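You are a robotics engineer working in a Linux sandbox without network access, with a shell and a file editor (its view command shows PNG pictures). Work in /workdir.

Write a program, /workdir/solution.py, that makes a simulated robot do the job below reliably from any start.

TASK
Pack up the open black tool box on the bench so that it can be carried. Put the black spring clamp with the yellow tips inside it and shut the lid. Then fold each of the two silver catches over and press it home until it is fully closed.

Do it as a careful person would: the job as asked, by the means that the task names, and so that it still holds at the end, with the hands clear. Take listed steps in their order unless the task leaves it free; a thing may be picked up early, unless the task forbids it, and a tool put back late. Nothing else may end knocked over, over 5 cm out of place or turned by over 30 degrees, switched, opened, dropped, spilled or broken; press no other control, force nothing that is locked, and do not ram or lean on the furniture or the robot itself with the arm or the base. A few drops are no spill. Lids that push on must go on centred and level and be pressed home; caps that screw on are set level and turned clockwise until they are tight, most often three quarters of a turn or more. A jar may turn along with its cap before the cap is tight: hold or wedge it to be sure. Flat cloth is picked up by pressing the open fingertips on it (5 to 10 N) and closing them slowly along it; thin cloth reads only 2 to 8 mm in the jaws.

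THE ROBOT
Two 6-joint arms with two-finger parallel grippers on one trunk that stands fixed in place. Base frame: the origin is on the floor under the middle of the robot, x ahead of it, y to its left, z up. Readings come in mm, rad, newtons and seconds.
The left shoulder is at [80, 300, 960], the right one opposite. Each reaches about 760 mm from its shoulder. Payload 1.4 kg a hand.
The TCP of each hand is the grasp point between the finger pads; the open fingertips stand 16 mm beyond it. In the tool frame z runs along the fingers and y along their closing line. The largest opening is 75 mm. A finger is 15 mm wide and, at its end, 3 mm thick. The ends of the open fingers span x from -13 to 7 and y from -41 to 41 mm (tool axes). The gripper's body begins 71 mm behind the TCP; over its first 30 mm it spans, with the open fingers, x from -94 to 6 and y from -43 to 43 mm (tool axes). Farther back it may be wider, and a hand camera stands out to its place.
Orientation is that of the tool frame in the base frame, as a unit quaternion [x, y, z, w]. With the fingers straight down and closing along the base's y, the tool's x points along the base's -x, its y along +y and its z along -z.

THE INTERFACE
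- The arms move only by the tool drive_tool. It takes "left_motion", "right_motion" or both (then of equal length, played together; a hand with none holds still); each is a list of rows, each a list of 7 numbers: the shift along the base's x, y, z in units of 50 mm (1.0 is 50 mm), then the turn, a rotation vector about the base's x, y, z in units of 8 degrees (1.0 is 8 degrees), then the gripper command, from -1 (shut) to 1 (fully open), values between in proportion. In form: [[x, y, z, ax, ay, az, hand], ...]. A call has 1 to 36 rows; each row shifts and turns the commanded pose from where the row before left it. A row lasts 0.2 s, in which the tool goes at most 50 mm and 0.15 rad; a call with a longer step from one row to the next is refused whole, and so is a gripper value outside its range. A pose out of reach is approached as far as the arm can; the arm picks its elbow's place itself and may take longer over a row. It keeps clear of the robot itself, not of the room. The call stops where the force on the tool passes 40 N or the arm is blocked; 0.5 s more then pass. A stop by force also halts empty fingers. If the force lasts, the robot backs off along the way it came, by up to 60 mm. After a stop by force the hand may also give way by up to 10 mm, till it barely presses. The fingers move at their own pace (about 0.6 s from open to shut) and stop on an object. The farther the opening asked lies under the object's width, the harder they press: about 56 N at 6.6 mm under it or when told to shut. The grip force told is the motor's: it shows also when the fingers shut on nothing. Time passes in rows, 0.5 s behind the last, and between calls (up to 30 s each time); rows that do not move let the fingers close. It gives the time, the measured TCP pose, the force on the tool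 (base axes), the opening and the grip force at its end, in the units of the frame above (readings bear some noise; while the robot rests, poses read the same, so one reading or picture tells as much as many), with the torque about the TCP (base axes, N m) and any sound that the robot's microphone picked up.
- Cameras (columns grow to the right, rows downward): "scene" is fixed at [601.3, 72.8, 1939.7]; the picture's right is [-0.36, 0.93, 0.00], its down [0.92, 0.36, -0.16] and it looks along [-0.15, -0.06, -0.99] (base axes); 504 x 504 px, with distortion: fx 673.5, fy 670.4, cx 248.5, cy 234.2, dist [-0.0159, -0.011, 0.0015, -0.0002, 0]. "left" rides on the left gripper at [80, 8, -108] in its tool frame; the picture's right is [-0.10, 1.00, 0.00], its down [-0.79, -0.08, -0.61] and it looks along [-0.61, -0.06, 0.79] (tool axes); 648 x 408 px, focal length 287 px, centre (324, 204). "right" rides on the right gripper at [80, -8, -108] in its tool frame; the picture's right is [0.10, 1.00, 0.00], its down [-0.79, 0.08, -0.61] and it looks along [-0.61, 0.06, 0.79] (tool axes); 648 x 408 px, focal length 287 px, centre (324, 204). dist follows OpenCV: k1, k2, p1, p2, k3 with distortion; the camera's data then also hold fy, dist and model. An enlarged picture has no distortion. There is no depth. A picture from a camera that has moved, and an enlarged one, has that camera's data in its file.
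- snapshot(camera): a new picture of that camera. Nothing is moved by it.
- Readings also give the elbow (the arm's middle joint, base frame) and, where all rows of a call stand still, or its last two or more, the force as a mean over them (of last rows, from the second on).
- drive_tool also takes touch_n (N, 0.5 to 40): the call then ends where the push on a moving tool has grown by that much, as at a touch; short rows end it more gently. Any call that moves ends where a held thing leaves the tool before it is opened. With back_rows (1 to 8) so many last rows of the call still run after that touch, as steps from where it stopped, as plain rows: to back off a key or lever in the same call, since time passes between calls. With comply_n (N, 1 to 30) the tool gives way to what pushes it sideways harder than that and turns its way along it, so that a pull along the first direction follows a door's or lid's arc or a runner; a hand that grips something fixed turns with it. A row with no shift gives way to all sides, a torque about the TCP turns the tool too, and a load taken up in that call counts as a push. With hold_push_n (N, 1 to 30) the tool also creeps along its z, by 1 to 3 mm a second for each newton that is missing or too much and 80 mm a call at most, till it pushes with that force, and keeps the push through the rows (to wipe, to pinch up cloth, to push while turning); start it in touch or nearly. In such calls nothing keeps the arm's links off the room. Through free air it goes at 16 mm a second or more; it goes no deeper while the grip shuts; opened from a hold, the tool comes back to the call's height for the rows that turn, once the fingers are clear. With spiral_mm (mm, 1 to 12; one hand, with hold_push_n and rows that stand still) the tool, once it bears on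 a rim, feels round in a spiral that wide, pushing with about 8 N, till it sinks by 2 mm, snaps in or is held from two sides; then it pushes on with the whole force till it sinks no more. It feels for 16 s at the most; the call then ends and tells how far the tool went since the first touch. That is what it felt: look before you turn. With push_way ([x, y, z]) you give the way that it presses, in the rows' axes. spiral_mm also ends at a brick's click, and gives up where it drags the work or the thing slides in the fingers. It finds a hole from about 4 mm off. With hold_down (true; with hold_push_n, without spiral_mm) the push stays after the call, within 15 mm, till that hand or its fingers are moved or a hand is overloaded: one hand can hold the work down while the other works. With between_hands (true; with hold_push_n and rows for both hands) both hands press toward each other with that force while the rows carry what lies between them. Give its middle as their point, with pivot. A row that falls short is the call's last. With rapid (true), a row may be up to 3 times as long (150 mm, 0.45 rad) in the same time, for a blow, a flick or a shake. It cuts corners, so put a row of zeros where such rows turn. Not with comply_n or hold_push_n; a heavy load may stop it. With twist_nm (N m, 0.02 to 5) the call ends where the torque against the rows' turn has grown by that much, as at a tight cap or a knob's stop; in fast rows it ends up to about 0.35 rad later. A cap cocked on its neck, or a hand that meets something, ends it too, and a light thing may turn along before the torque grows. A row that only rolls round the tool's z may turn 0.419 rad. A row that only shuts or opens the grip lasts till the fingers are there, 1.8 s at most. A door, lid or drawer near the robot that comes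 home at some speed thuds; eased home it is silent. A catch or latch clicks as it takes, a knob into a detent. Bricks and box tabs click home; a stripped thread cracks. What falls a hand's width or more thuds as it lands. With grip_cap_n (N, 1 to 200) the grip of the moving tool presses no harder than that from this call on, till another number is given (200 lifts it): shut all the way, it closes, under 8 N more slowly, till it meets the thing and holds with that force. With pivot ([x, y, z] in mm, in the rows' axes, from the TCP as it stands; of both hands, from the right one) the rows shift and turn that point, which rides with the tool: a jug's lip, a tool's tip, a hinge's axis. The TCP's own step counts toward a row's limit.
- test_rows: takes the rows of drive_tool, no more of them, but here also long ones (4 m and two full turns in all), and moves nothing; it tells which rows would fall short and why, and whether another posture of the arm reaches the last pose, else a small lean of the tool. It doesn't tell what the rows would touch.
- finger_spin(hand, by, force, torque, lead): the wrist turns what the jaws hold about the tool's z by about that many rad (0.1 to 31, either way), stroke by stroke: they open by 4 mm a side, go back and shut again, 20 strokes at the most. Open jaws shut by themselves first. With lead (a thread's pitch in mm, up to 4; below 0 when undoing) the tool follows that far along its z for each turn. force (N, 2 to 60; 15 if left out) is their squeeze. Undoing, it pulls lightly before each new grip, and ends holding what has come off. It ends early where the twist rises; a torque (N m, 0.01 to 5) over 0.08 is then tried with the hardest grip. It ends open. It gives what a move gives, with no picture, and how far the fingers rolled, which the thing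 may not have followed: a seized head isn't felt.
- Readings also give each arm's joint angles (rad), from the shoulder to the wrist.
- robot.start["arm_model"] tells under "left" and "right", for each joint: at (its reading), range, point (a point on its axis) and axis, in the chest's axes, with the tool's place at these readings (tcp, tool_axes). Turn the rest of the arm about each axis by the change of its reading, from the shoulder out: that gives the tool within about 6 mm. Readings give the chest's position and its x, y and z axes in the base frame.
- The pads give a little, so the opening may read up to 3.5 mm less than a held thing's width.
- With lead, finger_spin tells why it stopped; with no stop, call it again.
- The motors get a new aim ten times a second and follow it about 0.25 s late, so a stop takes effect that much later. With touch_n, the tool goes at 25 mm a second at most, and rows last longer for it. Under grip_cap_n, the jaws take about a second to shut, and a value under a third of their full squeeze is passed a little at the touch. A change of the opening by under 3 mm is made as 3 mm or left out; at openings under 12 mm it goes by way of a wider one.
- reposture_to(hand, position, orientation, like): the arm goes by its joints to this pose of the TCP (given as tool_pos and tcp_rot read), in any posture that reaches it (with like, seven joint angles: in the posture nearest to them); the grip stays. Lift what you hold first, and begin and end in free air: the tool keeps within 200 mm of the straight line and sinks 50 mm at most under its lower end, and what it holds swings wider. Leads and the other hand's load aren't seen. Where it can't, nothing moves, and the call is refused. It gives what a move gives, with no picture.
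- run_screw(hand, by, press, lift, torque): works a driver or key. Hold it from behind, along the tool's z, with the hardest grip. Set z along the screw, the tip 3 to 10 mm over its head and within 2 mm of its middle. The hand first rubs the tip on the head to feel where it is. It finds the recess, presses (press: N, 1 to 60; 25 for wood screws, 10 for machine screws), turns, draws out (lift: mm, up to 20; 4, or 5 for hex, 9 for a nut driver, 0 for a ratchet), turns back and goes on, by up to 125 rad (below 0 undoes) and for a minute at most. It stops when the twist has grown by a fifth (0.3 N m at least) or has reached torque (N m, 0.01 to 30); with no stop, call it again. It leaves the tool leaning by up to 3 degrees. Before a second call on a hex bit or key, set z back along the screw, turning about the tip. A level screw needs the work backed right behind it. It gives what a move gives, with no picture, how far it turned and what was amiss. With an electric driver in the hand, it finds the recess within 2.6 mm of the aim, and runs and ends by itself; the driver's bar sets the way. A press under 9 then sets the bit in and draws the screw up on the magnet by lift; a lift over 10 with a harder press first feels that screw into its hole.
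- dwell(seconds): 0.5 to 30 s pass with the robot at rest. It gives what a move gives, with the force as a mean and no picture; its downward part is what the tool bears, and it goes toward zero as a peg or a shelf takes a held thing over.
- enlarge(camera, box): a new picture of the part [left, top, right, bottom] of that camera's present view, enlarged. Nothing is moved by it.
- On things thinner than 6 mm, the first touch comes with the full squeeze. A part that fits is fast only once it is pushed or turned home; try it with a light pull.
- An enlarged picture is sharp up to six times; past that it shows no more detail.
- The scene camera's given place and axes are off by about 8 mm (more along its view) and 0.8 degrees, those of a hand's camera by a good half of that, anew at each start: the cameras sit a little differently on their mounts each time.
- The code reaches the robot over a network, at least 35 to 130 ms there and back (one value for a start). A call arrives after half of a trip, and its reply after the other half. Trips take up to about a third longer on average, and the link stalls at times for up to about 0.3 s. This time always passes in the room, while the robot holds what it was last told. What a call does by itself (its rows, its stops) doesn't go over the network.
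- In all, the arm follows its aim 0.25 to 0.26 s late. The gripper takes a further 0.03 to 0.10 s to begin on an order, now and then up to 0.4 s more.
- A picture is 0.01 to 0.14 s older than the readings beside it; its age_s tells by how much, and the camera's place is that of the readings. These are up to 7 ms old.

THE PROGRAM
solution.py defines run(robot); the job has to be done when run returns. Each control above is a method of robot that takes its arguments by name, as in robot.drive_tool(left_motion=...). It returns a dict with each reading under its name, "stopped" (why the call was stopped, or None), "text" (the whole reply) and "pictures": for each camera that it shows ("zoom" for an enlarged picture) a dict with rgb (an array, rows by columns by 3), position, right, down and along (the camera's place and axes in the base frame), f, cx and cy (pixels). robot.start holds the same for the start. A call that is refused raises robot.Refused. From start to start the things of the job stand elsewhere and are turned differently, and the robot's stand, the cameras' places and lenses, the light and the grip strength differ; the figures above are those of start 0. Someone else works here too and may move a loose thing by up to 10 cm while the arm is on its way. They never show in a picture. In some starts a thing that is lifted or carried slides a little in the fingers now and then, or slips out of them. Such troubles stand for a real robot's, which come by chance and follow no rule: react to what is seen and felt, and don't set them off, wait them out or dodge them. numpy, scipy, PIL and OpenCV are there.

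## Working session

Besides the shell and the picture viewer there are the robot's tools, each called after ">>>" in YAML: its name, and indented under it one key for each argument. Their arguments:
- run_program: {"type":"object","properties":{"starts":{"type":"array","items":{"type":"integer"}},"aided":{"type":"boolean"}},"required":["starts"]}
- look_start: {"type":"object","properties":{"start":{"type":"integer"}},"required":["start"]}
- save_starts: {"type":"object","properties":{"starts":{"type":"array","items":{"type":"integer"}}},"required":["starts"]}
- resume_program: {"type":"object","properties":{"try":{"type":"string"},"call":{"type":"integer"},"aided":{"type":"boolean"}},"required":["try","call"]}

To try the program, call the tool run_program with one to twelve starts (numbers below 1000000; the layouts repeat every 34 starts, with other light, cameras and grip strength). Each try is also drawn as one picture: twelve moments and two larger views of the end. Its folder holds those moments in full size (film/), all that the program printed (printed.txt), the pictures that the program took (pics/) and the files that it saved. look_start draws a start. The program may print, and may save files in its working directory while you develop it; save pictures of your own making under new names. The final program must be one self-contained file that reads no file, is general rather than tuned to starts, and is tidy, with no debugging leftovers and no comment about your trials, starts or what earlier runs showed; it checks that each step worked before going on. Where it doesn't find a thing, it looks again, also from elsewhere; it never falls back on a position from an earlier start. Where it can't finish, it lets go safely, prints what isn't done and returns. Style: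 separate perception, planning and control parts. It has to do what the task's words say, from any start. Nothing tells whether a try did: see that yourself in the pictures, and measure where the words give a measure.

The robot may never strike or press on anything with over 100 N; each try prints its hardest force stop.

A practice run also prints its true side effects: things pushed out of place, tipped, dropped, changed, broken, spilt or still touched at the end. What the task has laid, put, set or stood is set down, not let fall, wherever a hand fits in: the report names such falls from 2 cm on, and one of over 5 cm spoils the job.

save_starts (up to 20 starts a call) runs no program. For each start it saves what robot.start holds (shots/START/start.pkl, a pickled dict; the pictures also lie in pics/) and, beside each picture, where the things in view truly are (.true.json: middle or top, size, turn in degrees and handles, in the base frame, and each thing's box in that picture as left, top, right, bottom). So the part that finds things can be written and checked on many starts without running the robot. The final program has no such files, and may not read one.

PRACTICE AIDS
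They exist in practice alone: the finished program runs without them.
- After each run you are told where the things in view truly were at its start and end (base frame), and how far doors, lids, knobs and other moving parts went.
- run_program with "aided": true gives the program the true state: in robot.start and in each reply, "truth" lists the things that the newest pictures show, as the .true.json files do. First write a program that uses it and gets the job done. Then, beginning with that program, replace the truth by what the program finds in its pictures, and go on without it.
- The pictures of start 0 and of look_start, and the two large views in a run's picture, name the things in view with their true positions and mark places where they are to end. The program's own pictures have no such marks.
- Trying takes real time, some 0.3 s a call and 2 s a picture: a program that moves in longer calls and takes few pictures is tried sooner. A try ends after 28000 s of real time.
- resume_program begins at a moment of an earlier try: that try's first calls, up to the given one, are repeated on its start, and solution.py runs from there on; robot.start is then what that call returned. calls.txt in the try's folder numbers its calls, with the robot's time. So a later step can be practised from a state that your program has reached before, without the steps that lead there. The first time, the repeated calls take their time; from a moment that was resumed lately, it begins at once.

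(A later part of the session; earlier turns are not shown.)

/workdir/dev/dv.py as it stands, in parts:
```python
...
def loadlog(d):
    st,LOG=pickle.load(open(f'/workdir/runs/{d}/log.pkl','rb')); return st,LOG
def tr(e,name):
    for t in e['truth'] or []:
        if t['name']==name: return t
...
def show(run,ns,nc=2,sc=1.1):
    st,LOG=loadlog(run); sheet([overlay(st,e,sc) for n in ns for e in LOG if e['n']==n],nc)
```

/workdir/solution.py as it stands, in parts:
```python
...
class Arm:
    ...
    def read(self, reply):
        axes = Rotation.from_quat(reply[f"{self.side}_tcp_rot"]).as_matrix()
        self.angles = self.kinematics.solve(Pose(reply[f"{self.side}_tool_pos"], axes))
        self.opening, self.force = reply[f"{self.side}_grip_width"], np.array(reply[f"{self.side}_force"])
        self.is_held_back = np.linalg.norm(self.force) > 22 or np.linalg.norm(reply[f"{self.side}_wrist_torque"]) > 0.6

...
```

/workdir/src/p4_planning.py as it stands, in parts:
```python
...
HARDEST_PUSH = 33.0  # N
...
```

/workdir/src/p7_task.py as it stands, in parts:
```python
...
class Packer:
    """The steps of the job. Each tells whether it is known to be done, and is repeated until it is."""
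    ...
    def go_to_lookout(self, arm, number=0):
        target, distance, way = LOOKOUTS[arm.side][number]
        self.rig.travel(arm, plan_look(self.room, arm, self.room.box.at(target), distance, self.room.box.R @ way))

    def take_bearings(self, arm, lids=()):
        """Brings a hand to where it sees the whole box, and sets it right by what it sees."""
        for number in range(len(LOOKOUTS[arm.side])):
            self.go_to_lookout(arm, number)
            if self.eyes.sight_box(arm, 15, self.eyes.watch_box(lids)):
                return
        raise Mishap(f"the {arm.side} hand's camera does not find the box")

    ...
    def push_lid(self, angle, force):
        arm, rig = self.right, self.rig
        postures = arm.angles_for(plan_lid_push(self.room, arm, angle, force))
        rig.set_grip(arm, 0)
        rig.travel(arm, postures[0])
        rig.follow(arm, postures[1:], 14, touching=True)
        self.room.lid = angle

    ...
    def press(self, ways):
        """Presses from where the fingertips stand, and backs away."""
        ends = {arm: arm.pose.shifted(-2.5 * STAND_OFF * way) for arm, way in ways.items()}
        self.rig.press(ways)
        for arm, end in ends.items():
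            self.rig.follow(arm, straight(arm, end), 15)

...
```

View /workdir/runs/028_start28/film.png

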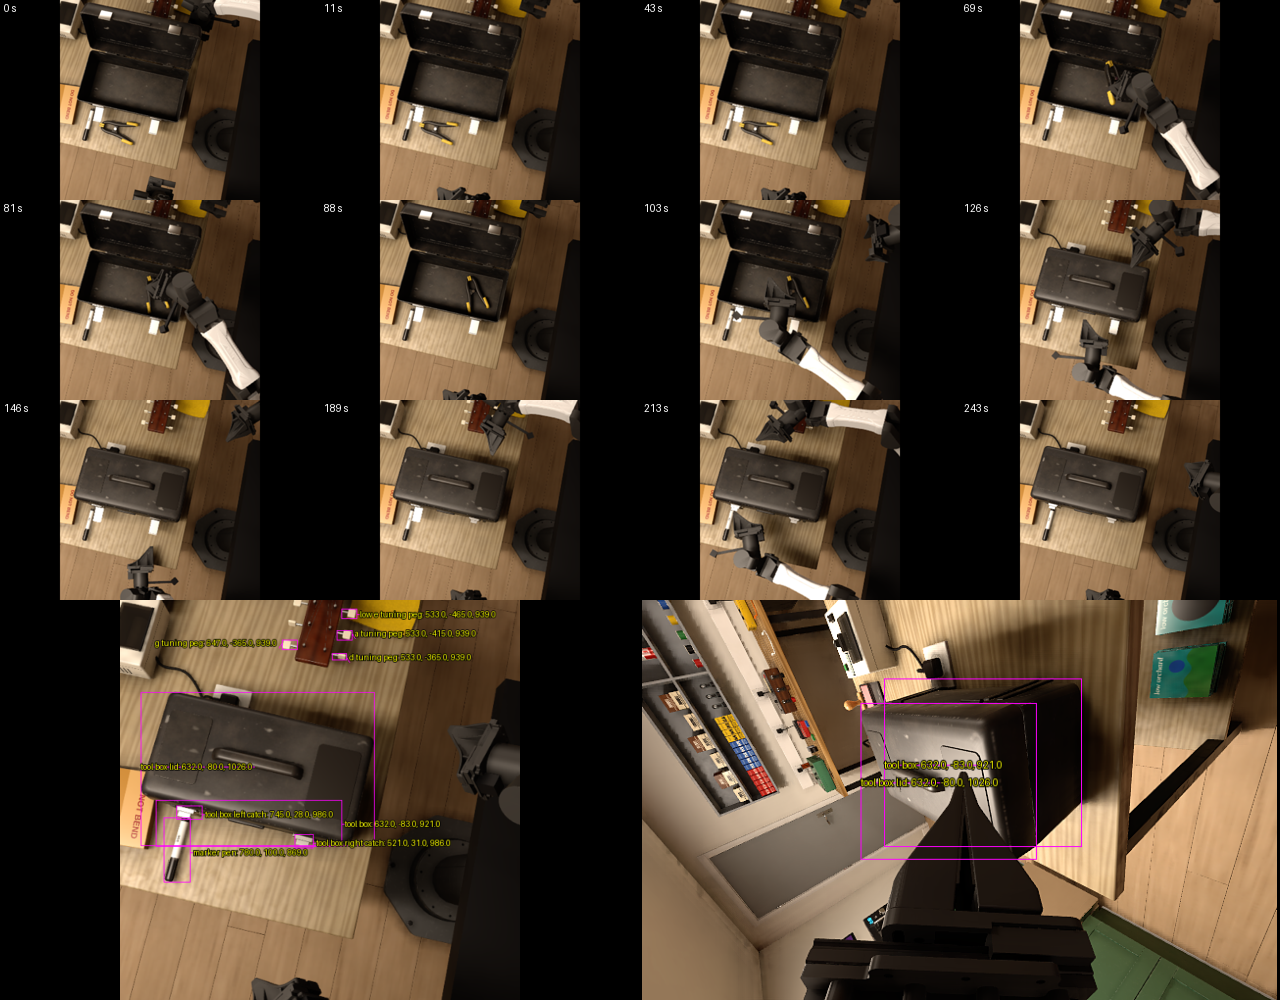

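```bash
cd /workdir/dev; cut -c1-250 ../runs/028_start0/dbg.txt | sed 's/TRUE box.*100.0\]//' | sed -n 9,40p; python3 - <<'E'
from dv import *
st,LOG=loadlog('028_start0')
for e in LOG[:14]:
    t=tr(e,'spring clamp'); print(e['n'],e['name'],t and (t['centre'],t['yaw']))
show('028_start0',[5,6],2,0.9)
E
```

```text
  [5/p2] watch_box  -> [105.0] [(0.83, 373, 187), (0.83, 373, 187)]   0.2s
  [6/p3] sight_box left -> True lid 105.0 [(0.91, 229, 87)] hand+=[-3.7 16.3 -2.1  0.2 -0.4  0.6]  0.1s
  [7/p4] find_clamp  -> True [(0.89, 110, 20), (0.89, 110, 19), (0.4, 105, -1)]   clamp err [-0.8 -0.7 -0.8] 1.7s
[7] take_clamp
[7] reach_for_clamp
    grasp site [-48. -35.] lean 8 tilt 16 clamp [ 24.  225.4   0. ] -116 litter 3
    [8] grip l 46 -> 46.0
    [9] follow l at [  2. 274. 100.] err [-0.6 -0.   0.3] 0.3d F [-12.   3.  -4.] w 46 
  [10/p5] sight_box left -> False lid 105.0 [(0.84, 69, 47)] hand+=[0. 0. 0. 0. 0. 0.]  clamp err [-0.8 -0.7 -0.8] 0.1s
  [10/p5] sight_clamp left -> True [(0.84, 69, 47), (0.66, 109, 20), (0.66, 109, 20)] hand+=[ 0.   0.   8.6  0.  -0.3  0. ]  clamp err [-4.9  4.6  0.7] 1.0s
    [11] follow l at [  2. 281.  48.] err [ 0.5 -1.5 -0.1] 0.3d F [ 1. -1.  2.] w 46 
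  [12/p6] sight_box left -> False lid 105.0 [(0.86, 39, 30)] hand+=[0. 0. 0. 0. 0. 0.]  clamp err [33.3 35.4 49.7] 0.1s
  [12/p6] sight_clamp left -> False [(0.86, 39, 30), (0.54, 32, 4), (0.19, 80, -19)] hand+=[0. 0. 0. 0. 0. 0.]  clamp err [33.3 35.4 49.7] 0.9s
  raised in reach_for_clamp: Mishap('the clamp is no longer where it was')
  raised in take_clamp: Mishap('the clamp is no longer where it was')
  raised in stow_clamp: Mishap('the clamp is no longer where it was')
[12] draw_back
    [13] follow l at [ -7. 273.  93.] err [ 0.4  1.  -2.9] 0.5d F [ 1. -0. -2.] w 46 touch
[13] stow_clamp
[13] find_clamp
[13] take_bearings left
    [14] follow l at [-119.  358.  225.] err [2.2 0.9 0.8] 0.6d F [6. 3. 4.] w 46 
  [15/p7] watch_box  -> [105.0] [(0.83, 373, 188), (0.83, 373, 188)]   clamp err [33.3 35.4 49.7] 0.3s
  [16/p8] sight_box left -> True lid 105.0 [(0.92, 229, 94)] hand+=[  0.7  -0.9 -11.5   0.1   0.4  -0.2]  clamp err [33.3 35.4 49.7] 0.2s
  [17/p9] find_clamp  -> True [(0.94, 108, 21), (0.93, 108, 21), (0.53, 75, 3)]   clamp err [-0.6 -0.  -0.7] 2.0s
[17] take_clamp
[17] reach_for_clamp
    grasp site [-17.  22.] lean 0 tilt 42 clamp [-14.  195.1   0. ] -165 litter 1
    [18] grip l 40 -> 40.0
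    [19] follow l at [-24. 188.  83.] err [-0.3 -0.3 -1.4] 0.5d F [-2.  1.  1.] w 40 
  [20/p10] sight_box left -> True lid 105.0 [(0.84, 122, 82)] hand+=[-0.5 -3.3  8.1 -1.  -0.5 -0.1]  clamp err [-0.6 -0.  -0.7] 0.1s
  [20/p10] sight_clamp left -> True [(0.84, 122, 82), (0.59, 94, 14), (0.59, 94, 14)] hand+=[-0.5 -3.3 10.8 -1.  -0.6 -0.1]  clamp err [ 1.1 -2.8 -0.1] 0.8s
1 find_box ([617.0, 238.0, 873.0], -115.0)
2 watch_box ([617.0, 238.0, 873.0], -115.0)
3 sight_box ([617.0, 238.0, 873.0], -115.0)
4 find_clamp ([617.0, 238.0, 873.0], -115.0)
5 sight_box ([617.0, 238.0, 873.0], -115.0)
5 sight_clamp ([617.0, 238.0, 873.0], -115.0)
6 sight_box ([569.0, 191.0, 872.0], -164.0)
6 sight_clamp ([569.0, 191.0, 872.0], -164.0)
7 watch_box ([569.0, 191.0, 872.0], -164.0)
8 sight_box ([569.0, 191.0, 872.0], -164.0)
9 find_clamp ([569.0, 191.0, 872.0], -164.0)
10 sight_box ([569.0, 191.0, 872.0], -164.0)
10 sight_clamp ([569.0, 191.0, 872.0], -164.0)
11 sight_box ([569.0, 191.0, 872.0], -164.0)
```

View /workdir/pics/m.png

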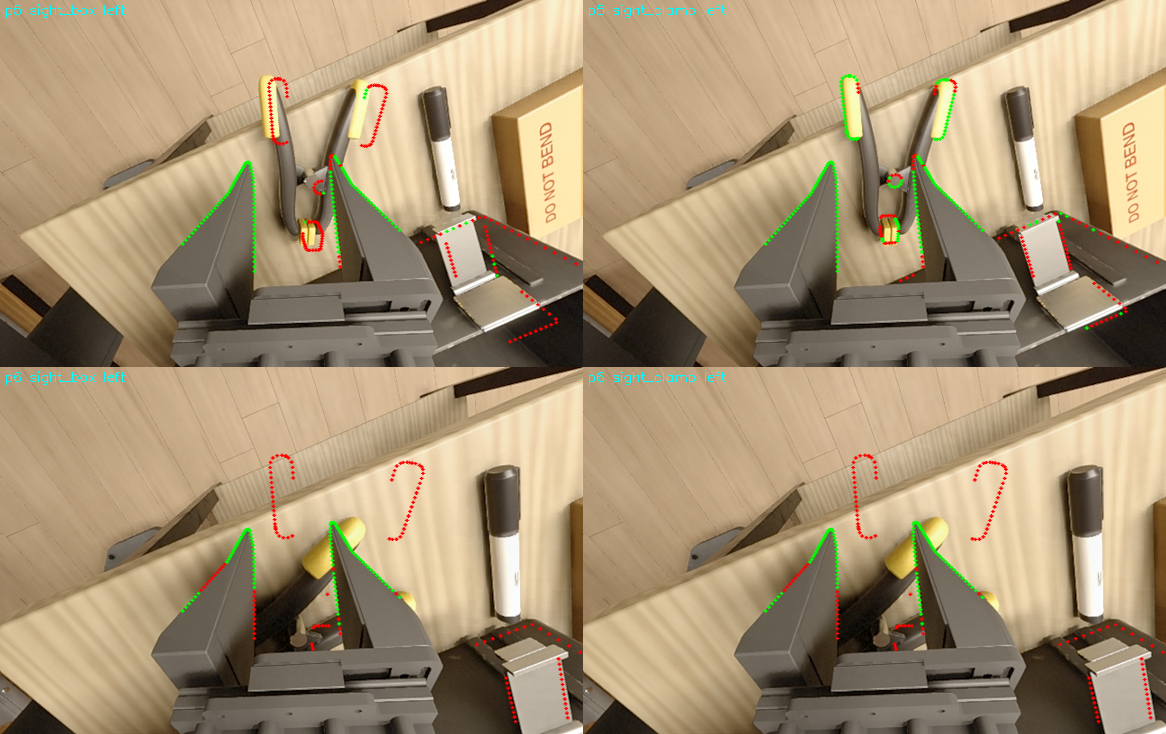

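```bash
cd /workdir; cat build.sh; cat > /tmp/force.py <<'E'

_sl = Packer.shut_lid
def _shut(self):
    first = not hasattr(self, "_once"); self._once = True
    if first and self.room.box.p[0] < 560 and self.room.box.p[1] < -50:
        self.take_bearings(self.right); self.push_lid(0.0, HARDEST_PUSH); self.press({self.right: -Z}); self.lid_is_home = True; self.go_to_lookout(self.right); return False
    r = _sl(self)
    if first: self.lid_is_home = False
    return r
Packer.shut_lid = _shut
E
cat dev/log.py /tmp/force.py > dev/force_lid.py; ./build.sh dev/force_lid.py
```

```text
#!/bin/bash
# usage: build.sh [extra dev files appended]
cd /workdir; cat src/p*.py "$@" > solution.py; python3 -c "import ast;ast.parse(open('solution.py').read())"
```

>>> run_program:
  starts: [19,1,15]
  aided: true

```text
start 19: the program ran to its end; ended at 259 s after 127 calls; force stops 0; side effects: none; picture: runs/029_start19/film.png
truly, at the start (base frame, mm): spring clamp middle [674.0, 254.0, 873.0], turned -176.0 degrees; tool box middle [620.0, 15.0, 921.0], turned 180.0 degrees; tool box lid middle [620.0, -159.0, 1079.0], turned to 105.0 degrees (shut 0.0, open 105.0); tool box left catch middle [732.0, 155.0, 939.0], turned to 100.0 degrees (shut 0.0, open 100.0); tool box right catch middle [508.0, 155.0, 939.0], turned to 100.0 degrees (shut 0.0, open 100.0); a tuning peg middle [533.0, -315.0, 939.0], turned to -0.0 degrees (shut -180.0, open 180.0); microfibre cloth middle [465.0, -457.0, 863.0], its own corners [[537.0, -537.0, 863.0], [544.0, -390.0, 866.0], [397.0, -380.0, 866.0], [390.0, -527.0, 864.0]], 100% lying open; b tuning peg middle [647.0, -315.0, 939.0], turned to -90.0 degrees (shut -180.0, open 180.0); top e tuning peg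 middle [647.0, -365.0, 939.0], turned to 0.0 degrees (shut -180.0, open 180.0); cork neck rest middle [590.0, -530.0, 893.0], turned 90.0 degrees; marker pen middle [780.0, 200.0, 869.0], turned 90.0 degrees
truly, at the end (base frame, mm): tool box middle [623.0, 20.0, 922.0], turned 179.0 degrees; tool box lid middle [623.0, 23.0, 1026.0], turned to -0.0 degrees (shut 0.0, open 105.0); tool box left catch middle [736.0, 131.0, 986.0], turned to 0.0 degrees (shut 0.0, open 100.0); tool box right catch middle [512.0, 134.0, 986.0], turned to 0.0 degrees (shut 0.0, open 100.0); d tuning peg middle [533.0, -265.0, 939.0], turned to 90.0 degrees (shut -180.0, open 180.0); a tuning peg middle [533.0, -315.0, 939.0], turned to -0.0 degrees (shut -180.0, open 180.0); low e tuning peg middle [533.0, -365.0, 939.0], turned to -180.0 degrees (shut -180.0, open 180.0); marker pen middle [780.0, 200.0, 869.0], turned 90.0 degrees; g tuning peg middle [647.0, -265.0, 939.0], turned to 0.0 degrees (shut -180.0, open 180.0)
truly, parts that move: tool box lid turns from 0 (shut) to 105 (open) degrees: 105 at the start, -0 to 105 on the way, -0 at the end; tool box left catch turns from 0 (shut) to 100 (open) degrees: 100 at the start, -0 to 100 on the way, 0 at the end; tool box right catch turns from 0 (shut) to 100 (open) degrees: 100 at the start, -0 to 100 on the way, 0 at the end; a tuning peg turns from -180 (shut) to 180 (open) degrees: -0 at the start, -0 to -0 on the way, -0 at the end; b tuning peg turns from -180 (shut) to 180 (open) degrees: -90 at the start, -90 to -90 on the way, -90 at the end; top e tuning peg turns from -180 (shut) to 180 (open) degrees: 0 at the start, 0 to 0 on the way, 0 at the end; guitar low e string slides from 0 (shut) to 3 (open) mm: -0 at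 the start, -0 to -0 on the way, -0 at the end; guitar a string slides from 0 (shut) to 3 (open) mm: -0 at the start, -0 to -0 on the way, -0 at the end

start 1: the program ran to its end; ended at 212 s after 107 calls; force stops 0; side effects: none; picture: runs/029_start1/film.png
truly, at the start (base frame, mm): spring clamp middle [520.0, 127.0, 872.0], turned 126.0 degrees; tool box middle [520.0, -85.0, 921.0], turned 180.0 degrees; tool box lid middle [520.0, -259.0, 1079.0], turned to 105.0 degrees (shut 0.0, open 105.0); tool box left catch middle [632.0, 55.0, 939.0], turned to 100.0 degrees (shut 0.0, open 100.0); tool box right catch middle [408.0, 55.0, 939.0], turned to 100.0 degrees (shut 0.0, open 100.0); d tuning peg middle [433.0, -365.0, 939.0], turned to 90.0 degrees (shut -180.0, open 180.0); low e tuning peg middle [433.0, -465.0, 939.0], turned to -180.0 degrees (shut -180.0, open 180.0); microfibre cloth middle [365.0, -557.0, 863.0], its own corners [[437.0, -637.0, 863.0], [444.0, -490.0, 866.0], [297.0, -480.0, 866.0], [290.0, -627.0, 864.0]], 100% lying open; g tuning peg middle [547.0, -365.0, 939.0], turned to 0.0 degrees (shut -180.0, open 180.0); b tuning peg middle [547.0, -415.0, 939.0], turned to -90.0 degrees (shut -180.0, open 180.0); top e tuning peg middle [547.0, -465.0, 939.0], turned to 0.0 degrees (shut -180.0, open 180.0); cork neck rest middle [490.0, -630.0, 893.0], turned 90.0 degrees; marker pen middle [680.0, 100.0, 869.0], turned 90.0 degrees
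truly, at the end (base frame, mm): tool box middle [528.0, -84.0, 921.0], turned -180.0 degrees; tool box lid middle [528.0, -80.0, 1026.0], turned to -0.0 degrees (shut 0.0, open 105.0); tool box left catch middle [640.0, 29.0, 986.0], turned to 0.0 degrees (shut 0.0, open 100.0); tool box right catch middle [416.0, 29.0, 986.0], turned to 0.0 degrees (shut 0.0, open 100.0); d tuning peg middle [433.0, -365.0, 939.0], turned to 90.0 degrees (shut -180.0, open 180.0); a tuning peg middle [433.0, -415.0, 939.0], turned to -0.0 degrees (shut -180.0, open 180.0); marker pen middle [680.0, 100.0, 869.0], turned 90.0 degrees; low e tuning peg middle [433.0, -465.0, 939.0], turned to -180.0 degrees (shut -180.0, open 180.0); g tuning peg middle [547.0, -365.0, 939.0], turned to 0.0 degrees (shut -180.0, open 180.0)
truly, parts that move: tool box lid turns from 0 (shut) to 105 (open) degrees: 105 at the start, -0 to 105 on the way, -0 at the end; tool box left catch turns from 0 (shut) to 100 (open) degrees: 100 at the start, 0 to 100 on the way, 0 at the end; tool box right catch turns from 0 (shut) to 100 (open) degrees: 100 at the start, -0 to 100 on the way, 0 at the end; d tuning peg turns from -180 (shut) to 180 (open) degrees: 90 at the start, 90 to 90 on the way, 90 at the end; low e tuning peg turns from -180 (shut) to 180 (open) degrees: -180 at the start, -180 to -180 on the way, -180 at the end; g tuning peg turns from -180 (shut) to 180 (open) degrees: 0 at the start, 0 to 0 on the way, 0 at the end; b tuning peg turns from -180 (shut) to 180 (open) degrees: -90 at the start, -90 to -90 on the way, -90 at the end; top e tuning peg turns from -180 (shut) to 180 (open) degrees: 0 at the start, 0 to 0 on the way, 0 at the end

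start 15: the program ran to its end; ended at 248 s after 130 calls; force stops 0; side effects: none; picture: runs/029_start15/film.png
truly, at the start (base frame, mm): spring clamp middle [523.0, 221.0, 872.0], turned 165.0 degrees; tool box middle [520.0, 15.0, 921.0], turned 180.0 degrees; tool box lid middle [520.0, -159.0, 1079.0], turned to 105.0 degrees (shut 0.0, open 105.0); tool box left catch middle [632.0, 155.0, 939.0], turned to 100.0 degrees (shut 0.0, open 100.0); tool box right catch middle [408.0, 155.0, 939.0], turned to 100.0 degrees (shut 0.0, open 100.0); microfibre cloth middle [365.0, -457.0, 863.0], its own corners [[437.0, -537.0, 863.0], [444.0, -390.0, 866.0], [297.0, -380.0, 866.0], [290.0, -527.0, 864.0]], 100% lying open; b tuning peg middle [547.0, -315.0, 939.0], turned to -90.0 degrees (shut -180.0, open 180.0); top e tuning peg middle [547.0, -365.0, 939.0], turned to 0.0 degrees (shut -180.0, open 180.0); cork neck rest middle [490.0, -530.0, 893.0], turned 90.0 degrees; marker pen middle [680.0, 200.0, 869.0], turned 90.0 degrees
truly, at the end (base frame, mm): tool box middle [527.0, 18.0, 921.0], turned -180.0 degrees; tool box lid middle [527.0, 22.0, 1026.0], turned to -0.0 degrees (shut 0.0, open 105.0); tool box left catch middle [638.0, 132.0, 986.0], turned to 0.0 degrees (shut 0.0, open 100.0); tool box right catch middle [414.0, 130.0, 986.0], turned to 0.0 degrees (shut 0.0, open 100.0); d tuning peg middle [433.0, -265.0, 939.0], turned to 90.0 degrees (shut -180.0, open 180.0); a tuning peg middle [433.0, -315.0, 939.0], turned to -0.0 degrees (shut -180.0, open 180.0); low e tuning peg middle [433.0, -365.0, 939.0], turned to -180.0 degrees (shut -180.0, open 180.0); g tuning peg middle [547.0, -265.0, 939.0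], turned to 0.0 degrees (shut -180.0, open 180.0); marker pen middle [680.0, 200.0, 869.0], turned 90.0 degrees; b tuning peg middle [547.0, -315.0, 939.0], turned to -90.0 degrees (shut -180.0, open 180.0); microfibre cloth middle [365.0, -457.0, 863.0], its own corners [[437.0, -537.0, 863.0], [444.0, -390.0, 866.0], [297.0, -380.0, 866.0], [290.0, -527.0, 864.0]], 100% lying open; top e tuning peg middle [547.0, -365.0, 939.0], turned to 0.0 degrees (shut -180.0, open 180.0)
truly, parts that move: tool box lid turns from 0 (shut) to 105 (open) degrees: 105 at the start, -0 to 105 on the way, -0 at the end; tool box left catch turns from 0 (shut) to 100 (open) degrees: 100 at the start, -0 to 100 on the way, 0 at the end; tool box right catch turns from 0 (shut) to 100 (open) degrees: 100 at the start, -0 to 100 on the way, 0 at the end; b tuning peg turns from -180 (shut) to 180 (open) degrees: -90 at the start, -90 to -90 on the way, -90 at the end; top e tuning peg turns from -180 (shut) to 180 (open) degrees: 0 at the start, 0 to 0 on the way, 0 at the end; low e tuning peg turns from -180 (shut) to 180 (open) degrees: -180 at the start, -180 to -180 on the way, -180 at the end; a tuning peg turns from -180 (shut) to 180 (open) degrees: -0 at the start, -0 to -0 on the way, -0 at the end; label printer lid turns from 0 (shut) to 95 (open) degrees: -0 at the start, -0 to -0 on the way, -0 at the end
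```

```bash
cd /workdir/dev; python3 sm.py 029 | cut -c1-330; for s in 19 1; do echo == $s; cut -c1-150 ../runs/029_start$s/dbg.txt | sed 's/TRUE box.*//' | awk '/push_lid/{n++} /close_catch 0/{exit} (n>='$([ $s = 1 ] && echo 1 || echo 2)')' | head -32; done
```

```text
start1 T g[23 0] L p K b c0 K c1 box+3+1 K end | fb.79 wb.74 fc.76 sc.77 hp.84 
start15 T g[23 -0] L lid p5 K p c0 K c1 Kb end | fb.84 wb.79 fc.86 sc.81 hp.83 
start19 T g[24 -0] L lid p5 K p c0 K c1 box+2+4 K end | fb.83 wb.72 fc.77 sc.89 hp.87 
== 19
[54] push_lid
    [55] grip r 0 -> 0.0
    [57] follow r at [-125.   55.  237.] err [ 1.  -1.1  1.3] 0.2d F [-6. -5. -5.] w 0 
    [58] follow r at [-125.   57.  192.] err [1.5 0.4 1.4] 0.4d F [-0. -1. -1.] w 0 touch
    press axes [ 40.  46. -79.]
     [59] press r [-118.8   64.1  178.5] F [-4. -3. -0.] off 24
     [60] press r [-119.6   64.5  177.4] F [3. 3. 7.] off 46
     [61] press r [-119.9   64.2  176.1] F [-3. -4.  4.] off 67
     [62] press r [-119.9   63.   174.6] F [ 1.  1. 11.] off 88
     [63] press r [-119.    64.2  176.7] F [-6. -6.  2.] off 52
     [64] press r [-118.2   64.2  179.5] F [3. 4. 2.] off 2
    [65] follow r at [-124.   56.  221.] err [ 0.3 -0.9 -1.1] 0.2d F [-6. -7. -5.] w 0 
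    [66] follow r at [-310. -142.  286.] err [-0.7 -0.1  0.7] 0.5d F [1. 0. 1.] w 0 
[66] shut_lid
[66] take_bearings left
    [67] follow l at [-148.  336.  243.] err [-0.   0.7 -1.6] 0.1d F [-4. -3. -3.] w 0 
  [68/p22] watch_box  -> [0.0, 8.0] [(0.72, 188, 57), (0.72, 188, 57), (0.54, 311, 34)]  
  [69/p23] sight_box left -> True lid 0.0 [(0.89, 243, 96), (0.71, 303, 69)] hand+=[0.  0.1 1.3 0.1 0.  0.1] 
== 1
[36] push_lid
    [37] grip r 0 -> 0.0
    [38] follow r at [-234. -231.  267.] err [ 2.1 -0.4 -2.8] 0.9d F [-2.  4. -5.] w 0 
    [39] follow r at [-172. -257.  252.] err [ 0.7 -2.3 -1.1] 0.4d F [-2.  2. -2.] w 0 
    [40] follow r at [-131. -255.  269.] err [-0.5  0.5 -1.9] 0.4d F [ 2. -4.  4.] w 0 
   !! call 41 ['heard: click']
    [42] follow r at [-127.   56.  192.] err [3.1 1.9 6.2] 1.3d F [ 1. -1.  4.] w 0 touch
    press axes [ 65.  59. -48.]
     [43] press r [-116.3   65.9  183.7] F [-1. -1.  5.] off 33
     [44] press r [-115.9   65.7  182.8] F [0. 0. 7.] off 53
     [45] press r [-116.    65.1  181.9] F [ 0. -0.  8.] off 72
   !! call 46 ['stopped in row 6 (right hand): the arm was blocked (hand on something outside); the commanded pose is now the measured one']
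     [47] press r [-115.6   66.1  183.9] F [-0.  1.  3.] off 12
    [48] follow r at [-131.   52.  212.] err [ -4.2  -4.7 -10.3] 2.8d F [-5. -2. -4.] w 0 
    [49] follow r at [-327. -128.  268.] err [-3.7 -1.3 -4. ] 1.2d F [ 2.  3. -1.] w 0 
[49] shut_lid
[49] take_bearings left
    [50] follow l at [-108.  327.  271.] err [-0.4 -0.1 -1.7] 0.7d F [-1.  0. -1.] w 75 
  [51/p16] watch_box  -> [0.0, 4.0, 15.0] [(0.75, 186, 64), (0.75, 186, 64), (0.6, 187, 36)]  
  [52/p17] sight_box left -> True lid 0.0 [(0.79, 257, 81), (0.68, 265, 55), (0.53, 316, 29)] hand+=[ 0.9  2.6  4.5  0.7  0.1 -0.2] 
```

```bash
cd /workdir; ./build.sh; cat src/p2_vision.py; awk 'length>120{print FILENAME":"FNR": "length}' src/p*.py; python3 -m pyflakes solution.py 2>&1 | head; python3 - <<'E'
import re,ast
s=open('solution.py').read(); t=ast.parse(s)
names=set()
for n in ast.walk(t):
    if isinstance(n,(ast.FunctionDef,ast.ClassDef)): names.add(n.name)
    if isinstance(n,ast.Name) and isinstance(n.ctx,ast.Store): names.add(n.id)
    if isinstance(n,ast.Attribute) and isinstance(n.ctx,ast.Store): names.add(n.attr)
    if isinstance(n,ast.arg): names.add(n.arg)
print([n for n in names if len(re.findall(r'\b'+n+r'\b',s))<2])
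E
```

```text
# ============================================================================= perception

SHADE, YELLOW, BLUE = 0, 1, 2
MODEL_GRAIN = 0.5  # mm
CHANCE_SUPPORT = 0.42  # the share of its edges that a wrongly placed model may find


class View:
    """A picture with its camera. Its maps are low on dark things, low on yellow things and high on white things."""

    def __init__(self, picture, pose=None):
        axes = np.column_stack([picture["right"], picture["down"], picture["along"]])
        self.pose = pose or Pose(picture["position"], Rotation.from_matrix(axes).as_matrix())
        self.focus = np.array([picture["f"], picture.get("fy", picture["f"])])
        self.centre = np.array([picture["cx"], picture["cy"]]) - 0.5
        self.distortion = picture.get("dist")
        rgb = cv2.GaussianBlur(np.asarray(picture["rgb"], np.float32), (0, 0), 0.8)
        red, green, blue = cv2.split(rgb)
        yellow = (np.minimum(red, green) - blue - 0.7 * np.abs(red - green)) / (np.maximum(red, green) + 60)
        self.maps = np.dstack([1.4 * np.log(rgb.mean(2) + 50), -4 * yellow, np.log(blue + 30)])
        self.usable = np.ones(red.shape, np.uint8)

    def project(self, points, pose=None):
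        """Pixel places of points; those behind the camera land far outside the picture."""
        seen = (pose or self.pose).local(points)
        flat = seen[..., :2] / np.maximum(seen[..., 2:], 1.0)
        if self.distortion is not None:
            k1, k2, p1, p2, k3 = self.distortion
            x, y = np.moveaxis(np.clip(flat, -1, 1), -1, 0)
            r = x * x + y * y
            bend = k1 * r + k2 * r ** 2 + k3 * r ** 3
            flat = flat + np.stack([x * bend + 2 * p1 * x * y + p2 * (r + 2 * x * x),
                                    y * bend + 2 * p2 * x * y + p1 * (r + 2 * y * y)], -1)
        return np.clip(self.centre + self.focus * flat, -2e4, 2e4)

    def hide(self, points):
        """Leaves the part of the picture that these points enclose out of all fits."""
        ahead = points[self.pose.local(points)[:, 2] > 10]
        if len(ahead) > 2:
            outline = cv2.convexHull(self.project(ahead).astype(np.int32))
            cv2.fillConvexPoly(self.usable, outline, 0)
            cv2.polylines(self.usable, [outline], True, 0, 14)

    def hide_balls(self, balls, margin):
        for ball, pixel, seen in zip(balls, self.project(balls[:, :3]), self.pose.local(balls[:, :3])):
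            if seen[2] > ball[3] + margin:
                radius = self.focus[0] * (ball[3] + margin) * np.linalg.norm(seen) / seen[2] ** 2
                cv2.circle(self.usable, (int(pixel[0]), int(pixel[1])), int(min(radius, 2000)), 0, -1)

    def shows(self, pixels):
        height, width = self.usable.shape
        u, v = np.moveaxis(np.round(pixels).astype(int), -1, 0)
        inside = (u > 2) & (v > 2) & (u < width - 3) & (v < height - 3)
        return inside & (self.usable[v.clip(0, height - 1), u.clip(0, width - 1)] > 0)


def sample(image, pixels):
    """Values of an image at a two-dimensional array of pixel places."""
    return cv2.remap(image, pixels.astype(np.float32), None, cv2.INTER_LINEAR, borderMode=cv2.BORDER_REPLICATE)


class Edges:
    """Points on edges of a thing. Toward `outward` the edge's map rises; if not `signed`, it may also fall."""

    def __init__(self, points, tangents, outward, channel=SHADE, signed=True):
        self.points, self.tangents = points, tangents
        self.outward = np.broadcast_to(outward, points.shape)
        self.channel = np.broadcast_to(channel, len(points))
        self.signed = np.broadcast_to(signed, len(points))

    def columns(self):
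        return self.points, self.tangents, self.outward, self.channel, self.signed

    def __getitem__(self, index):
        return Edges(*(column[index] for column in self.columns()))

    @staticmethod
    def join(parts):
        return Edges(*map(np.concatenate, zip(*(part.columns() for part in parts))))

    def placed(self, pose):
        return Edges(pose.place(self.points), self.tangents @ pose.R.T, self.outward @ pose.R.T,
                     self.channel, self.signed)

    def normals(self, view, camera):
        """Steps outward across the edges in the picture: of a pixel, or of more where a model is not that fine."""
        pixels = view.project(self.points, camera)
        across = unit(view.project(self.points + self.tangents, camera) - pixels)[:, ::-1] * [1, -1]
        side = dot(across, view.project(self.points + self.outward, camera) - pixels)
        size = np.maximum(MODEL_GRAIN * view.focus[0] / np.maximum(camera.local(self.points)[:, 2], 30), 1)
        return across * np.where(side < 0, -size, size)[:, None]


class Fit:
    """How a model lies on a picture: its parameters, and what share of its visible edges is found.

    Each edge point counts by the length that it stands for in the picture.
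    """

    def __init__(self, x, found=(), lengths=()):
        self.x, self.count = x, len(found)
        self.support = np.average(found, weights=lengths) if self.count else 0.0
        self.merit = (self.support - CHANCE_SUPPORT) * np.sum(lengths)


def edge_offsets(view, edges, pixels, normals, reach):
    """For each edge point, how far across it the best matching edge lies, and how strong that is (0 to 1)."""
    steps = np.arange(-reach - 2, reach + 3.0)
    places = pixels[:, None] + steps[:, None] * normals[:, None]
    profiles = sample(view.maps, places)[np.arange(len(pixels)), :, edges.channel]
    slope = (profiles[:, 2:] - profiles[:, :-2]) / 2
    slope = np.where(edges.signed[:, None], slope, np.maximum(slope, -0.7 * slope))
    before, here, after = slope[:, :-2], slope[:, 1:-1], slope[:, 2:]
    strength = np.clip(here / 0.12, 0, None) * (here >= before) * (here > after) * view.shows(places[:, 2:-2])
    best = np.argmax(np.sqrt(strength) * np.exp(-(steps[2:-2] / (reach + 1)) ** 2), axis=1)
    pick = np.arange(len(pixels)), best
    between = 0.5 * (before - after)[pick] / np.minimum((before - 2 * here + after)[pick], -1e-6)
    return steps[2:-2][best] + between.clip(-1, 1), np.minimum(strength[pick], 1)


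def refine(view, edges_for, camera_for, spread, x, reaches):
    """Moves the parameters x until the model's edges lie on the picture's; `spread` is their prior."""
    fit = Fit(x)
    for reach in reaches:
        camera = camera_for(x)
        edges = edges_for(camera)
        edges = edges[view.shows(view.project(edges.points, camera))]
        if len(edges.points) < 12:
            return Fit(x)
        pixels, normals = view.project(edges.points, camera), edges.normals(view, camera)
        offsets, strength = edge_offsets(view, edges, pixels, normals, reach)
        slopes = np.stack([dot(view.project(edges.points, camera_for(x + step)) - pixels, normals)
                           for step in np.diag(spread / 100)], -1) * 100 / dot(normals, normals)[:, None]
        apart = np.linalg.norm(np.diff(pixels, axis=0), axis=1).clip(0.1, 12) / 4
        lengths = np.minimum(np.r_[apart, np.inf], np.r_[np.inf, apart])
        step = np.zeros(len(x))
        for width in (reach, reach / 2, reach / 4):
            misses = (offsets - slopes @ step) / max(width, 0.8)
            weights = 0.25 * np.sqrt(lengths) * strength / (1 + misses ** 2) ** 2
            information = slopes.T @ (slopes * weights[:, None]) + np.eye(len(x))
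            step = np.linalg.solve(information, slopes.T @ (weights * offsets) - x / spread)
        x = x + step * spread
        fit = Fit(x, np.minimum(2 * strength, 1) * np.exp(-((offsets - slopes @ step) / 2) ** 2), lengths)
    return fit


def fit_model(view, edges_for, camera_for, spread, guesses=None, tries=5):
    """Lays a model on a picture. camera_for(x) gives the camera in the model's frame for parameters x."""
    spread = np.asarray(spread, float)
    if guesses is None:
        guesses = np.random.default_rng(0).normal(size=(3000, len(spread))) * spread
    camera = camera_for(0 * spread)
    edges = edges_for(camera)
    edges = edges[view.shows(view.project(edges.points, camera))]
    starts = [0 * spread]
    if len(edges.points) >= 12:
        edges = edges[::max(1, len(edges.points) // 120)]
        blurred = cv2.GaussianBlur(view.maps, (0, 0), 4.0)
        across = 5 * edges.normals(view, camera)
        cameras = camera_for(guesses)
        pixels = view.project(edges.points, Pose(cameras.p[:, None], cameras.R))
        rise = sample(blurred, pixels + across) - sample(blurred, pixels - across)
        rise = rise[:, np.arange(len(across)), edges.channel] * view.shows(pixels)
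        rise = np.where(edges.signed, rise, np.maximum(rise, -0.5 * rise))
        starts += list(guesses[np.argsort(-np.tanh(rise / 0.5).mean(1))[:tries]])
    fits = [refine(view, edges_for, camera_for, spread, x, (12, 8, 5, 3, 3)) for x in starts]
    return max(fits, key=lambda fit: fit.merit - np.sum((fit.x / spread) ** 2))


def finger_edges(opening):
    """The outline of both fingers as the hand camera sees it, in the tool frame."""
    parts = []
    for side in (-1, 1):
        inner = side * opening / 2
        back = [(FINGER_EDGE, inner + side * thickness, z) for z, _, thickness in FINGER[:6]]
        slant = [(FINGER_EDGE, inner, FINGERTIP[2])] + [(low, inner, z) for z, low, _ in FINGER[:5]]
        tip = [slant[0], back[0]]
        for line, outward, spacing in ((tip, Z, 0.7), (slant, -side * Y, 2.5), (back, side * Y, 2.0)):
            parts.append(Edges(*resample(line, spacing), outward))
    return Edges.join(parts)


def rounded_ring(half_x, low_y, high_y, radius, z):
    """Points round a level rectangle with round corners."""
    corners = ((half_x - radius, high_y - radius), (radius - half_x, high_y - radius),
               (radius - half_x, low_y + radius), (half_x - radius, low_y + radius))
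    ring = [(x + radius * np.cos(a), y + radius * np.sin(a), z)
            for quarter, (x, y) in enumerate(corners) for a in np.pi / 2 * (quarter + np.linspace(0, 1, 4))]
    return np.vstack([ring, resample(ring + ring[:1], 25)[0]])


def plate_edges(x, half_width, y, low, high, sides=(0, 1, 2, 3), signed=True):
    """The rim of a bright upright plate that faces along y; its sides count from the lower one."""
    corners = np.array([(x - half_width, y, low), (x + half_width, y, low), (x + half_width, y, high),
                        (x - half_width, y, high), (x - half_width, y, low)])
    lines = (resample(corners[side:side + 2], 4) for side in sides)
    return Edges.join([Edges(points, tangents, np.cross(tangents, Y), SHADE, signed) for points, tangents in lines])


def rounded_block(centre, half_sizes, radius, yaw=0.0):
    """Points on the round corners of a level block."""
    ways = unit(grid([0, 1, 2], [0, 1, 2], [0, 1, 2])[1:])
    corners = grid([-1, 1], [-1, 1], [-1, 1])[:, None] * (np.subtract(half_sizes, radius) + radius * ways)
    return Pose.flat(*centre, yaw).place(corners.reshape(-1, 3))


def outline_edges(view, solids, camera, spacing, channel):
    """The common outline of convex solids, each given by points on it."""
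    outlines = []
    for solid in solids:
        solid = solid[camera.local(solid)[:, 2] > 15]
        if len(solid) > 2:
            pixels = view.project(solid, camera).astype(np.float32)
            order = cv2.convexHull(pixels, returnPoints=False)[:, 0]
            outlines.append((solid[np.r_[order, order[0]]], pixels[order]))
    parts = []
    for corners, own in outlines:
        points, tangents = resample(corners, spacing)
        outward = unit(np.cross(tangents, points - camera.p))
        outward *= np.sign(dot(outward, points - corners.mean(0)))[:, None]
        others = [polygon for _, polygon in outlines if polygon is not own]
        beside = view.project(points[:, None] + outward[:, None] * [[0.5], [8]], camera).tolist()
        free = [all(cv2.pointPolygonTest(polygon, pixel, False) < 0 for polygon in others for pixel in pair)
                for pair in beside]
        parts.append(Edges(points, tangents, outward, channel)[np.array(free)])
    return parts


def box_solids(lid):
    """Points on the box's body and on its lid, in the box frame."""
    body = [rounded_ring(BOX_HALF_LENGTH - inset, inset - BOX_HALF_WIDTH, BOX_HALF_WIDTH - inset, 5, z)
            for inset, z in ((BOX_TAPER, 0), (0, BOX_HEIGHT))]
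    cover = [rounded_ring(LID_HALF_LENGTH - inset, 2 + inset, LID_DEPTH - inset, 11, z)
             for inset, z in ((0, 3), (3.2, LID_HEIGHT - 5.4), (8.6, LID_HEIGHT))]
    return np.vstack(body), lid_pose(Pose(), lid).place(np.vstack(cover))


def box_edges(view, lid, catches):
    """A function that gives the edges which the box shows to a camera, in the box frame."""
    solids, cover = box_solids(lid), lid_pose(Pose(), lid)

    def edges_for(camera):
        parts = outline_edges(view, solids, camera, 8, SHADE)
        for part in parts:
            part.signed = cover.local(part.points)[:, 2] < (LID_HEIGHT / 2 if lid < 45 else np.inf)
        for place, angle in zip(CATCH_PLACES, catches):
            if cover.local(camera.p)[1] > LID_DEPTH + 30 and angle > 45:
                low, sides = (-12.5, (0, 1, 2, 3)) if lid > 6 else (2, (1, 2, 3))
                parts.append(plate_edges(place, 19.7, LID_DEPTH + 4.3, low, 22.4, sides).placed(cover))
            if camera.p[1] > BOX_HALF_WIDTH + 80 and angle > 45:
                parts.append(plate_edges(place, 23, CATCH_HINGE[0], 96, 125, (1, 2, 3) if lid > 6 else (1, 3)))
            if camera.p[1] > BOX_HALF_WIDTH:
                plate = plate_edges(0, CATCH_HALF_WIDTH, CATCH_FACE, 6, CATCH_LENGTH - 4, (1, 3), signed=False)
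                parts.append(plate.placed(catch_pose(Pose(), place, angle)))
        return Edges.join(parts)

    return edges_for


def clamp_edges(view):
    """A function that gives the outlines of the clamp's yellow parts and of its rivet, in the clamp frame."""
    sleeve = rounded_block((-60.7, 38.6, CLAMP_LEVEL), (24.9, 6.4, 9.9), 5.5, np.radians(-6.5))
    solids = sleeve, sleeve * [1, -1, 1], rounded_block((58.1, 0, CLAMP_LEVEL), (10.2, 7.5, 11.5), 2.5)
    spokes = np.array([(np.cos(a), np.sin(a), 0) for a in np.radians(np.arange(0, 360, 30))])
    rivet = Edges(6.2 * spokes + (0.8, 0, 22.5), np.cross(Z, spokes), -spokes)
    arms = np.vstack([resample(line, 4)[0] for line in (CLAMP_ARM, CLAMP_ARM * MIRROR)])

    def edges_for(camera):
        edges = Edges.join([rivet, *outline_edges(view, solids, camera, 3, YELLOW)])
        rays, centres = edges.points - camera.p, arms[:, :3] - camera.p
        nearest = np.minimum(rays @ centres.T / dot(rays, rays)[:, None], 1)[..., None] * rays[:, None]
        return edges[(np.linalg.norm(nearest - centres, axis=-1) > arms[:, 3]).all(1)]

    return edges_for
src/p3_finding.py:58: 125
src/p4_planning.py:136: 121
src/p4_planning.py:153: 124
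src/p4_planning.py:251: 121
src/p5_moves.py:156: 121
src/p7_task.py:251: 123
python3.13: No module named pyflakes
['__matmul__']
```

```bash
cd /workdir/dev; cat > /tmp/c.py <<'E'
import glob,re,pickle,numpy as np
rows=[]
for d in sorted(glob.glob('/workdir/runs/02[4-9]*')):
    L=open(d+'/dbg.txt').read().split('\n'); cur=None; res={}
    bx=[re.search(r'TRUE box \[(.*?)\]',l) for l in L]; bx=[m[1] for m in bx if m][0]
    for i,l in enumerate(L):
        m=re.match(r'\[\d+\] close_catch (\d)',l)
        if m: cur=m[1]; res[cur]=[]
        if cur is None: continue
        m=re.search(r'press l \[.*?\] F \[(.*?)\] off (\d+) r \[.*?\] F \[(.*?)\] off (\d+)',l)
        if m: res[cur].append((float(m[1].split()[1]),int(m[2]),float(m[3].split()[1]),int(m[4])))
        if '!! call' in l: res[cur].append(('K' if 'click' in l else '')+('b'+re.search(r'row (\d+) \((\w)',l).expand(r'\1\2') if 'blocked' in l else ''))
    o=[]
    for k,v in res.items():
        j=[i for i,x in enumerate(v) if isinstance(x,str)]
        if not j or j[0]==0: o.append('?'); continue
        j=j[0]; a=v[j-1]; nx=v[j+1] if j+1<len(v) else a
        o.append(f"{a[0]:3.0f}/{a[1]:3d} r{-a[2]:3.0f}/{a[3]:3d} {v[j]:5s}{'shove' if isinstance(nx,tuple) and nx[1]<a[1]-8 else '     '}")
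    rows.append((bx,d.split('_')[-1][5:],*o))
for r in sorted(rows): print(*r,sep=' | ')
E
python3 /tmp/c.py
```

```text
520.  15. | 15 |  15/ 33 r 17/ 27 K          |  20/ 90 r 21/ 85 Kb4r shove
520.  15. | 15 |  16/ 39 r 19/ 28 K          |  21/ 92 r 21/ 84 Kb4l shove
520.  15. | 23 |  16/ 36 r 20/ 32 K          |  16/ 70 r 16/ 67 K         
520.  15. | 26 |   8/ 19 r 11/ 18 K          |  15/ 62 r 15/ 55 K         
520. -35. | 12 |  14/ 16 r 12/ 26 K          |  18/ 70 r 19/ 75 K         
520. -35. | 22 |  11/ 21 r 13/ 18 K          |  18/ 84 r 20/ 75 K         
520. -35. | 27 |  21/ 38 r 18/ 43 K          |  10/ 45 r 11/ 37 K         
520. -35. | 8 |  17/ 28 r 16/ 28 K          |  19/ 95 r 20/ 75 K    shove
520. -85. | 1 |  11/ 15 r 12/ 21 K          |  15/ 64 r 16/ 71 K         
520. -85. | 1 |  12/ 18 r 10/ 22 K          |  16/ 67 r 16/ 64 K         
520. -85. | 25 |  13/ 16 r 13/ 24 K          |  20/ 88 r 22/ 92 Kb4r shove
520. -85. | 29 |  14/ 21 r 13/ 20 K          |  12/ 45 r 10/ 49 K         
520. -85. | 32 |  14/ 23 r 13/ 22 K          |  13/ 53 r 15/ 60 K         
520. -85. | 33 |  18/ 23 r 17/ 38 K          |  17/ 75 r 18/ 73 K         
520. -85. | 5 |  13/ 20 r 13/ 25 K          |  10/ 40 r 13/ 47 K         
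570.  15. | 0 |  10/ 23 r 12/ 21 K          |  18/ 95 r 16/ 90 Kb4l shove
570.  15. | 17 |  11/ 27 r 12/ 26 K          |  12/ 58 r 13/ 63 K         
570.  15. | 2 |   9/ 17 r  9/ 18 K          |  16/ 76 r 16/ 85 Kb4r shove
570.  15. | 3 |   9/ 24 r  8/ 18 K          |  16/ 85 r 16/ 77 Kb4l shove
570.  15. | 30 |  15/ 42 r 19/ 36 K          |  16/ 78 r 14/ 64 K         
570.  15. | 9 |  22/ 59 r 23/ 47 K          |   8/ 43 r  9/ 38 K         
570. -35. | 10 |   9/ 19 r  7/ 20 K          |  11/ 54 r 12/ 56 K         
570. -35. | 11 |  16/ 36 r 15/ 31 K          |  11/ 62 r 12/ 49 K         
570. -35. | 16 |  14/ 26 r 14/ 29 K          |   9/ 49 r 10/ 50 K         
570. -35. | 21 |  15/ 33 r 16/ 31 K          |  17/ 92 r 16/ 80 Kb4l shove
570. -35. | 6 |   9/ 17 r  8/ 23 K          |  14/ 77 r 15/ 83 Kb4l shove
570. -85. | 24 |  12/ 23 r 10/ 28 K          |  17/ 82 r 16/ 90 Kb4r shove
620.  15. | 13 |  16/ 41 r 13/ 42 K          |   9/ 61 r 10/ 49 K         
620.  15. | 19 |  16/ 47 r 19/ 55 K          |   8/ 66 r  8/ 53 K         
620.  15. | 19 |  18/ 53 r 18/ 42 K          |   8/ 65 r  8/ 42 K         
620.  15. | 31 |  11/ 27 r 10/ 23 K          |  12/ 90 r 14/ 70 Kb5l shove
620.  15. | 4 |   8/ 22 r  8/ 20 K          |   6/ 41 r  6/ 30 K         
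620.  15. | 7 |  20/ 51 r 19/ 50 K          |  13/ 87 r 14/ 82 Kb5l shove
620. -35. | 14 |  21/ 54 r 22/ 62 K          |  14/ 87 r 14/ 90 Kb4r shove
620. -35. | 14 |  22/ 58 r 22/ 64 K          |  14/ 79 r 14/ 87 Kb4r shove
620. -35. | 18 |  13/ 38 r 13/ 27 K          |  14/ 83 r 13/ 85 Kb5r shove
620. -35. | 20 |   8/ 23 r 10/ 19 K          |  11/ 70 r 10/ 63 K         
620. -85. | 28
620. -85. | 28 |  17/ 47 r 17/ 41 K          |  14/ 85 r 14/ 91 Kb4r shove
```

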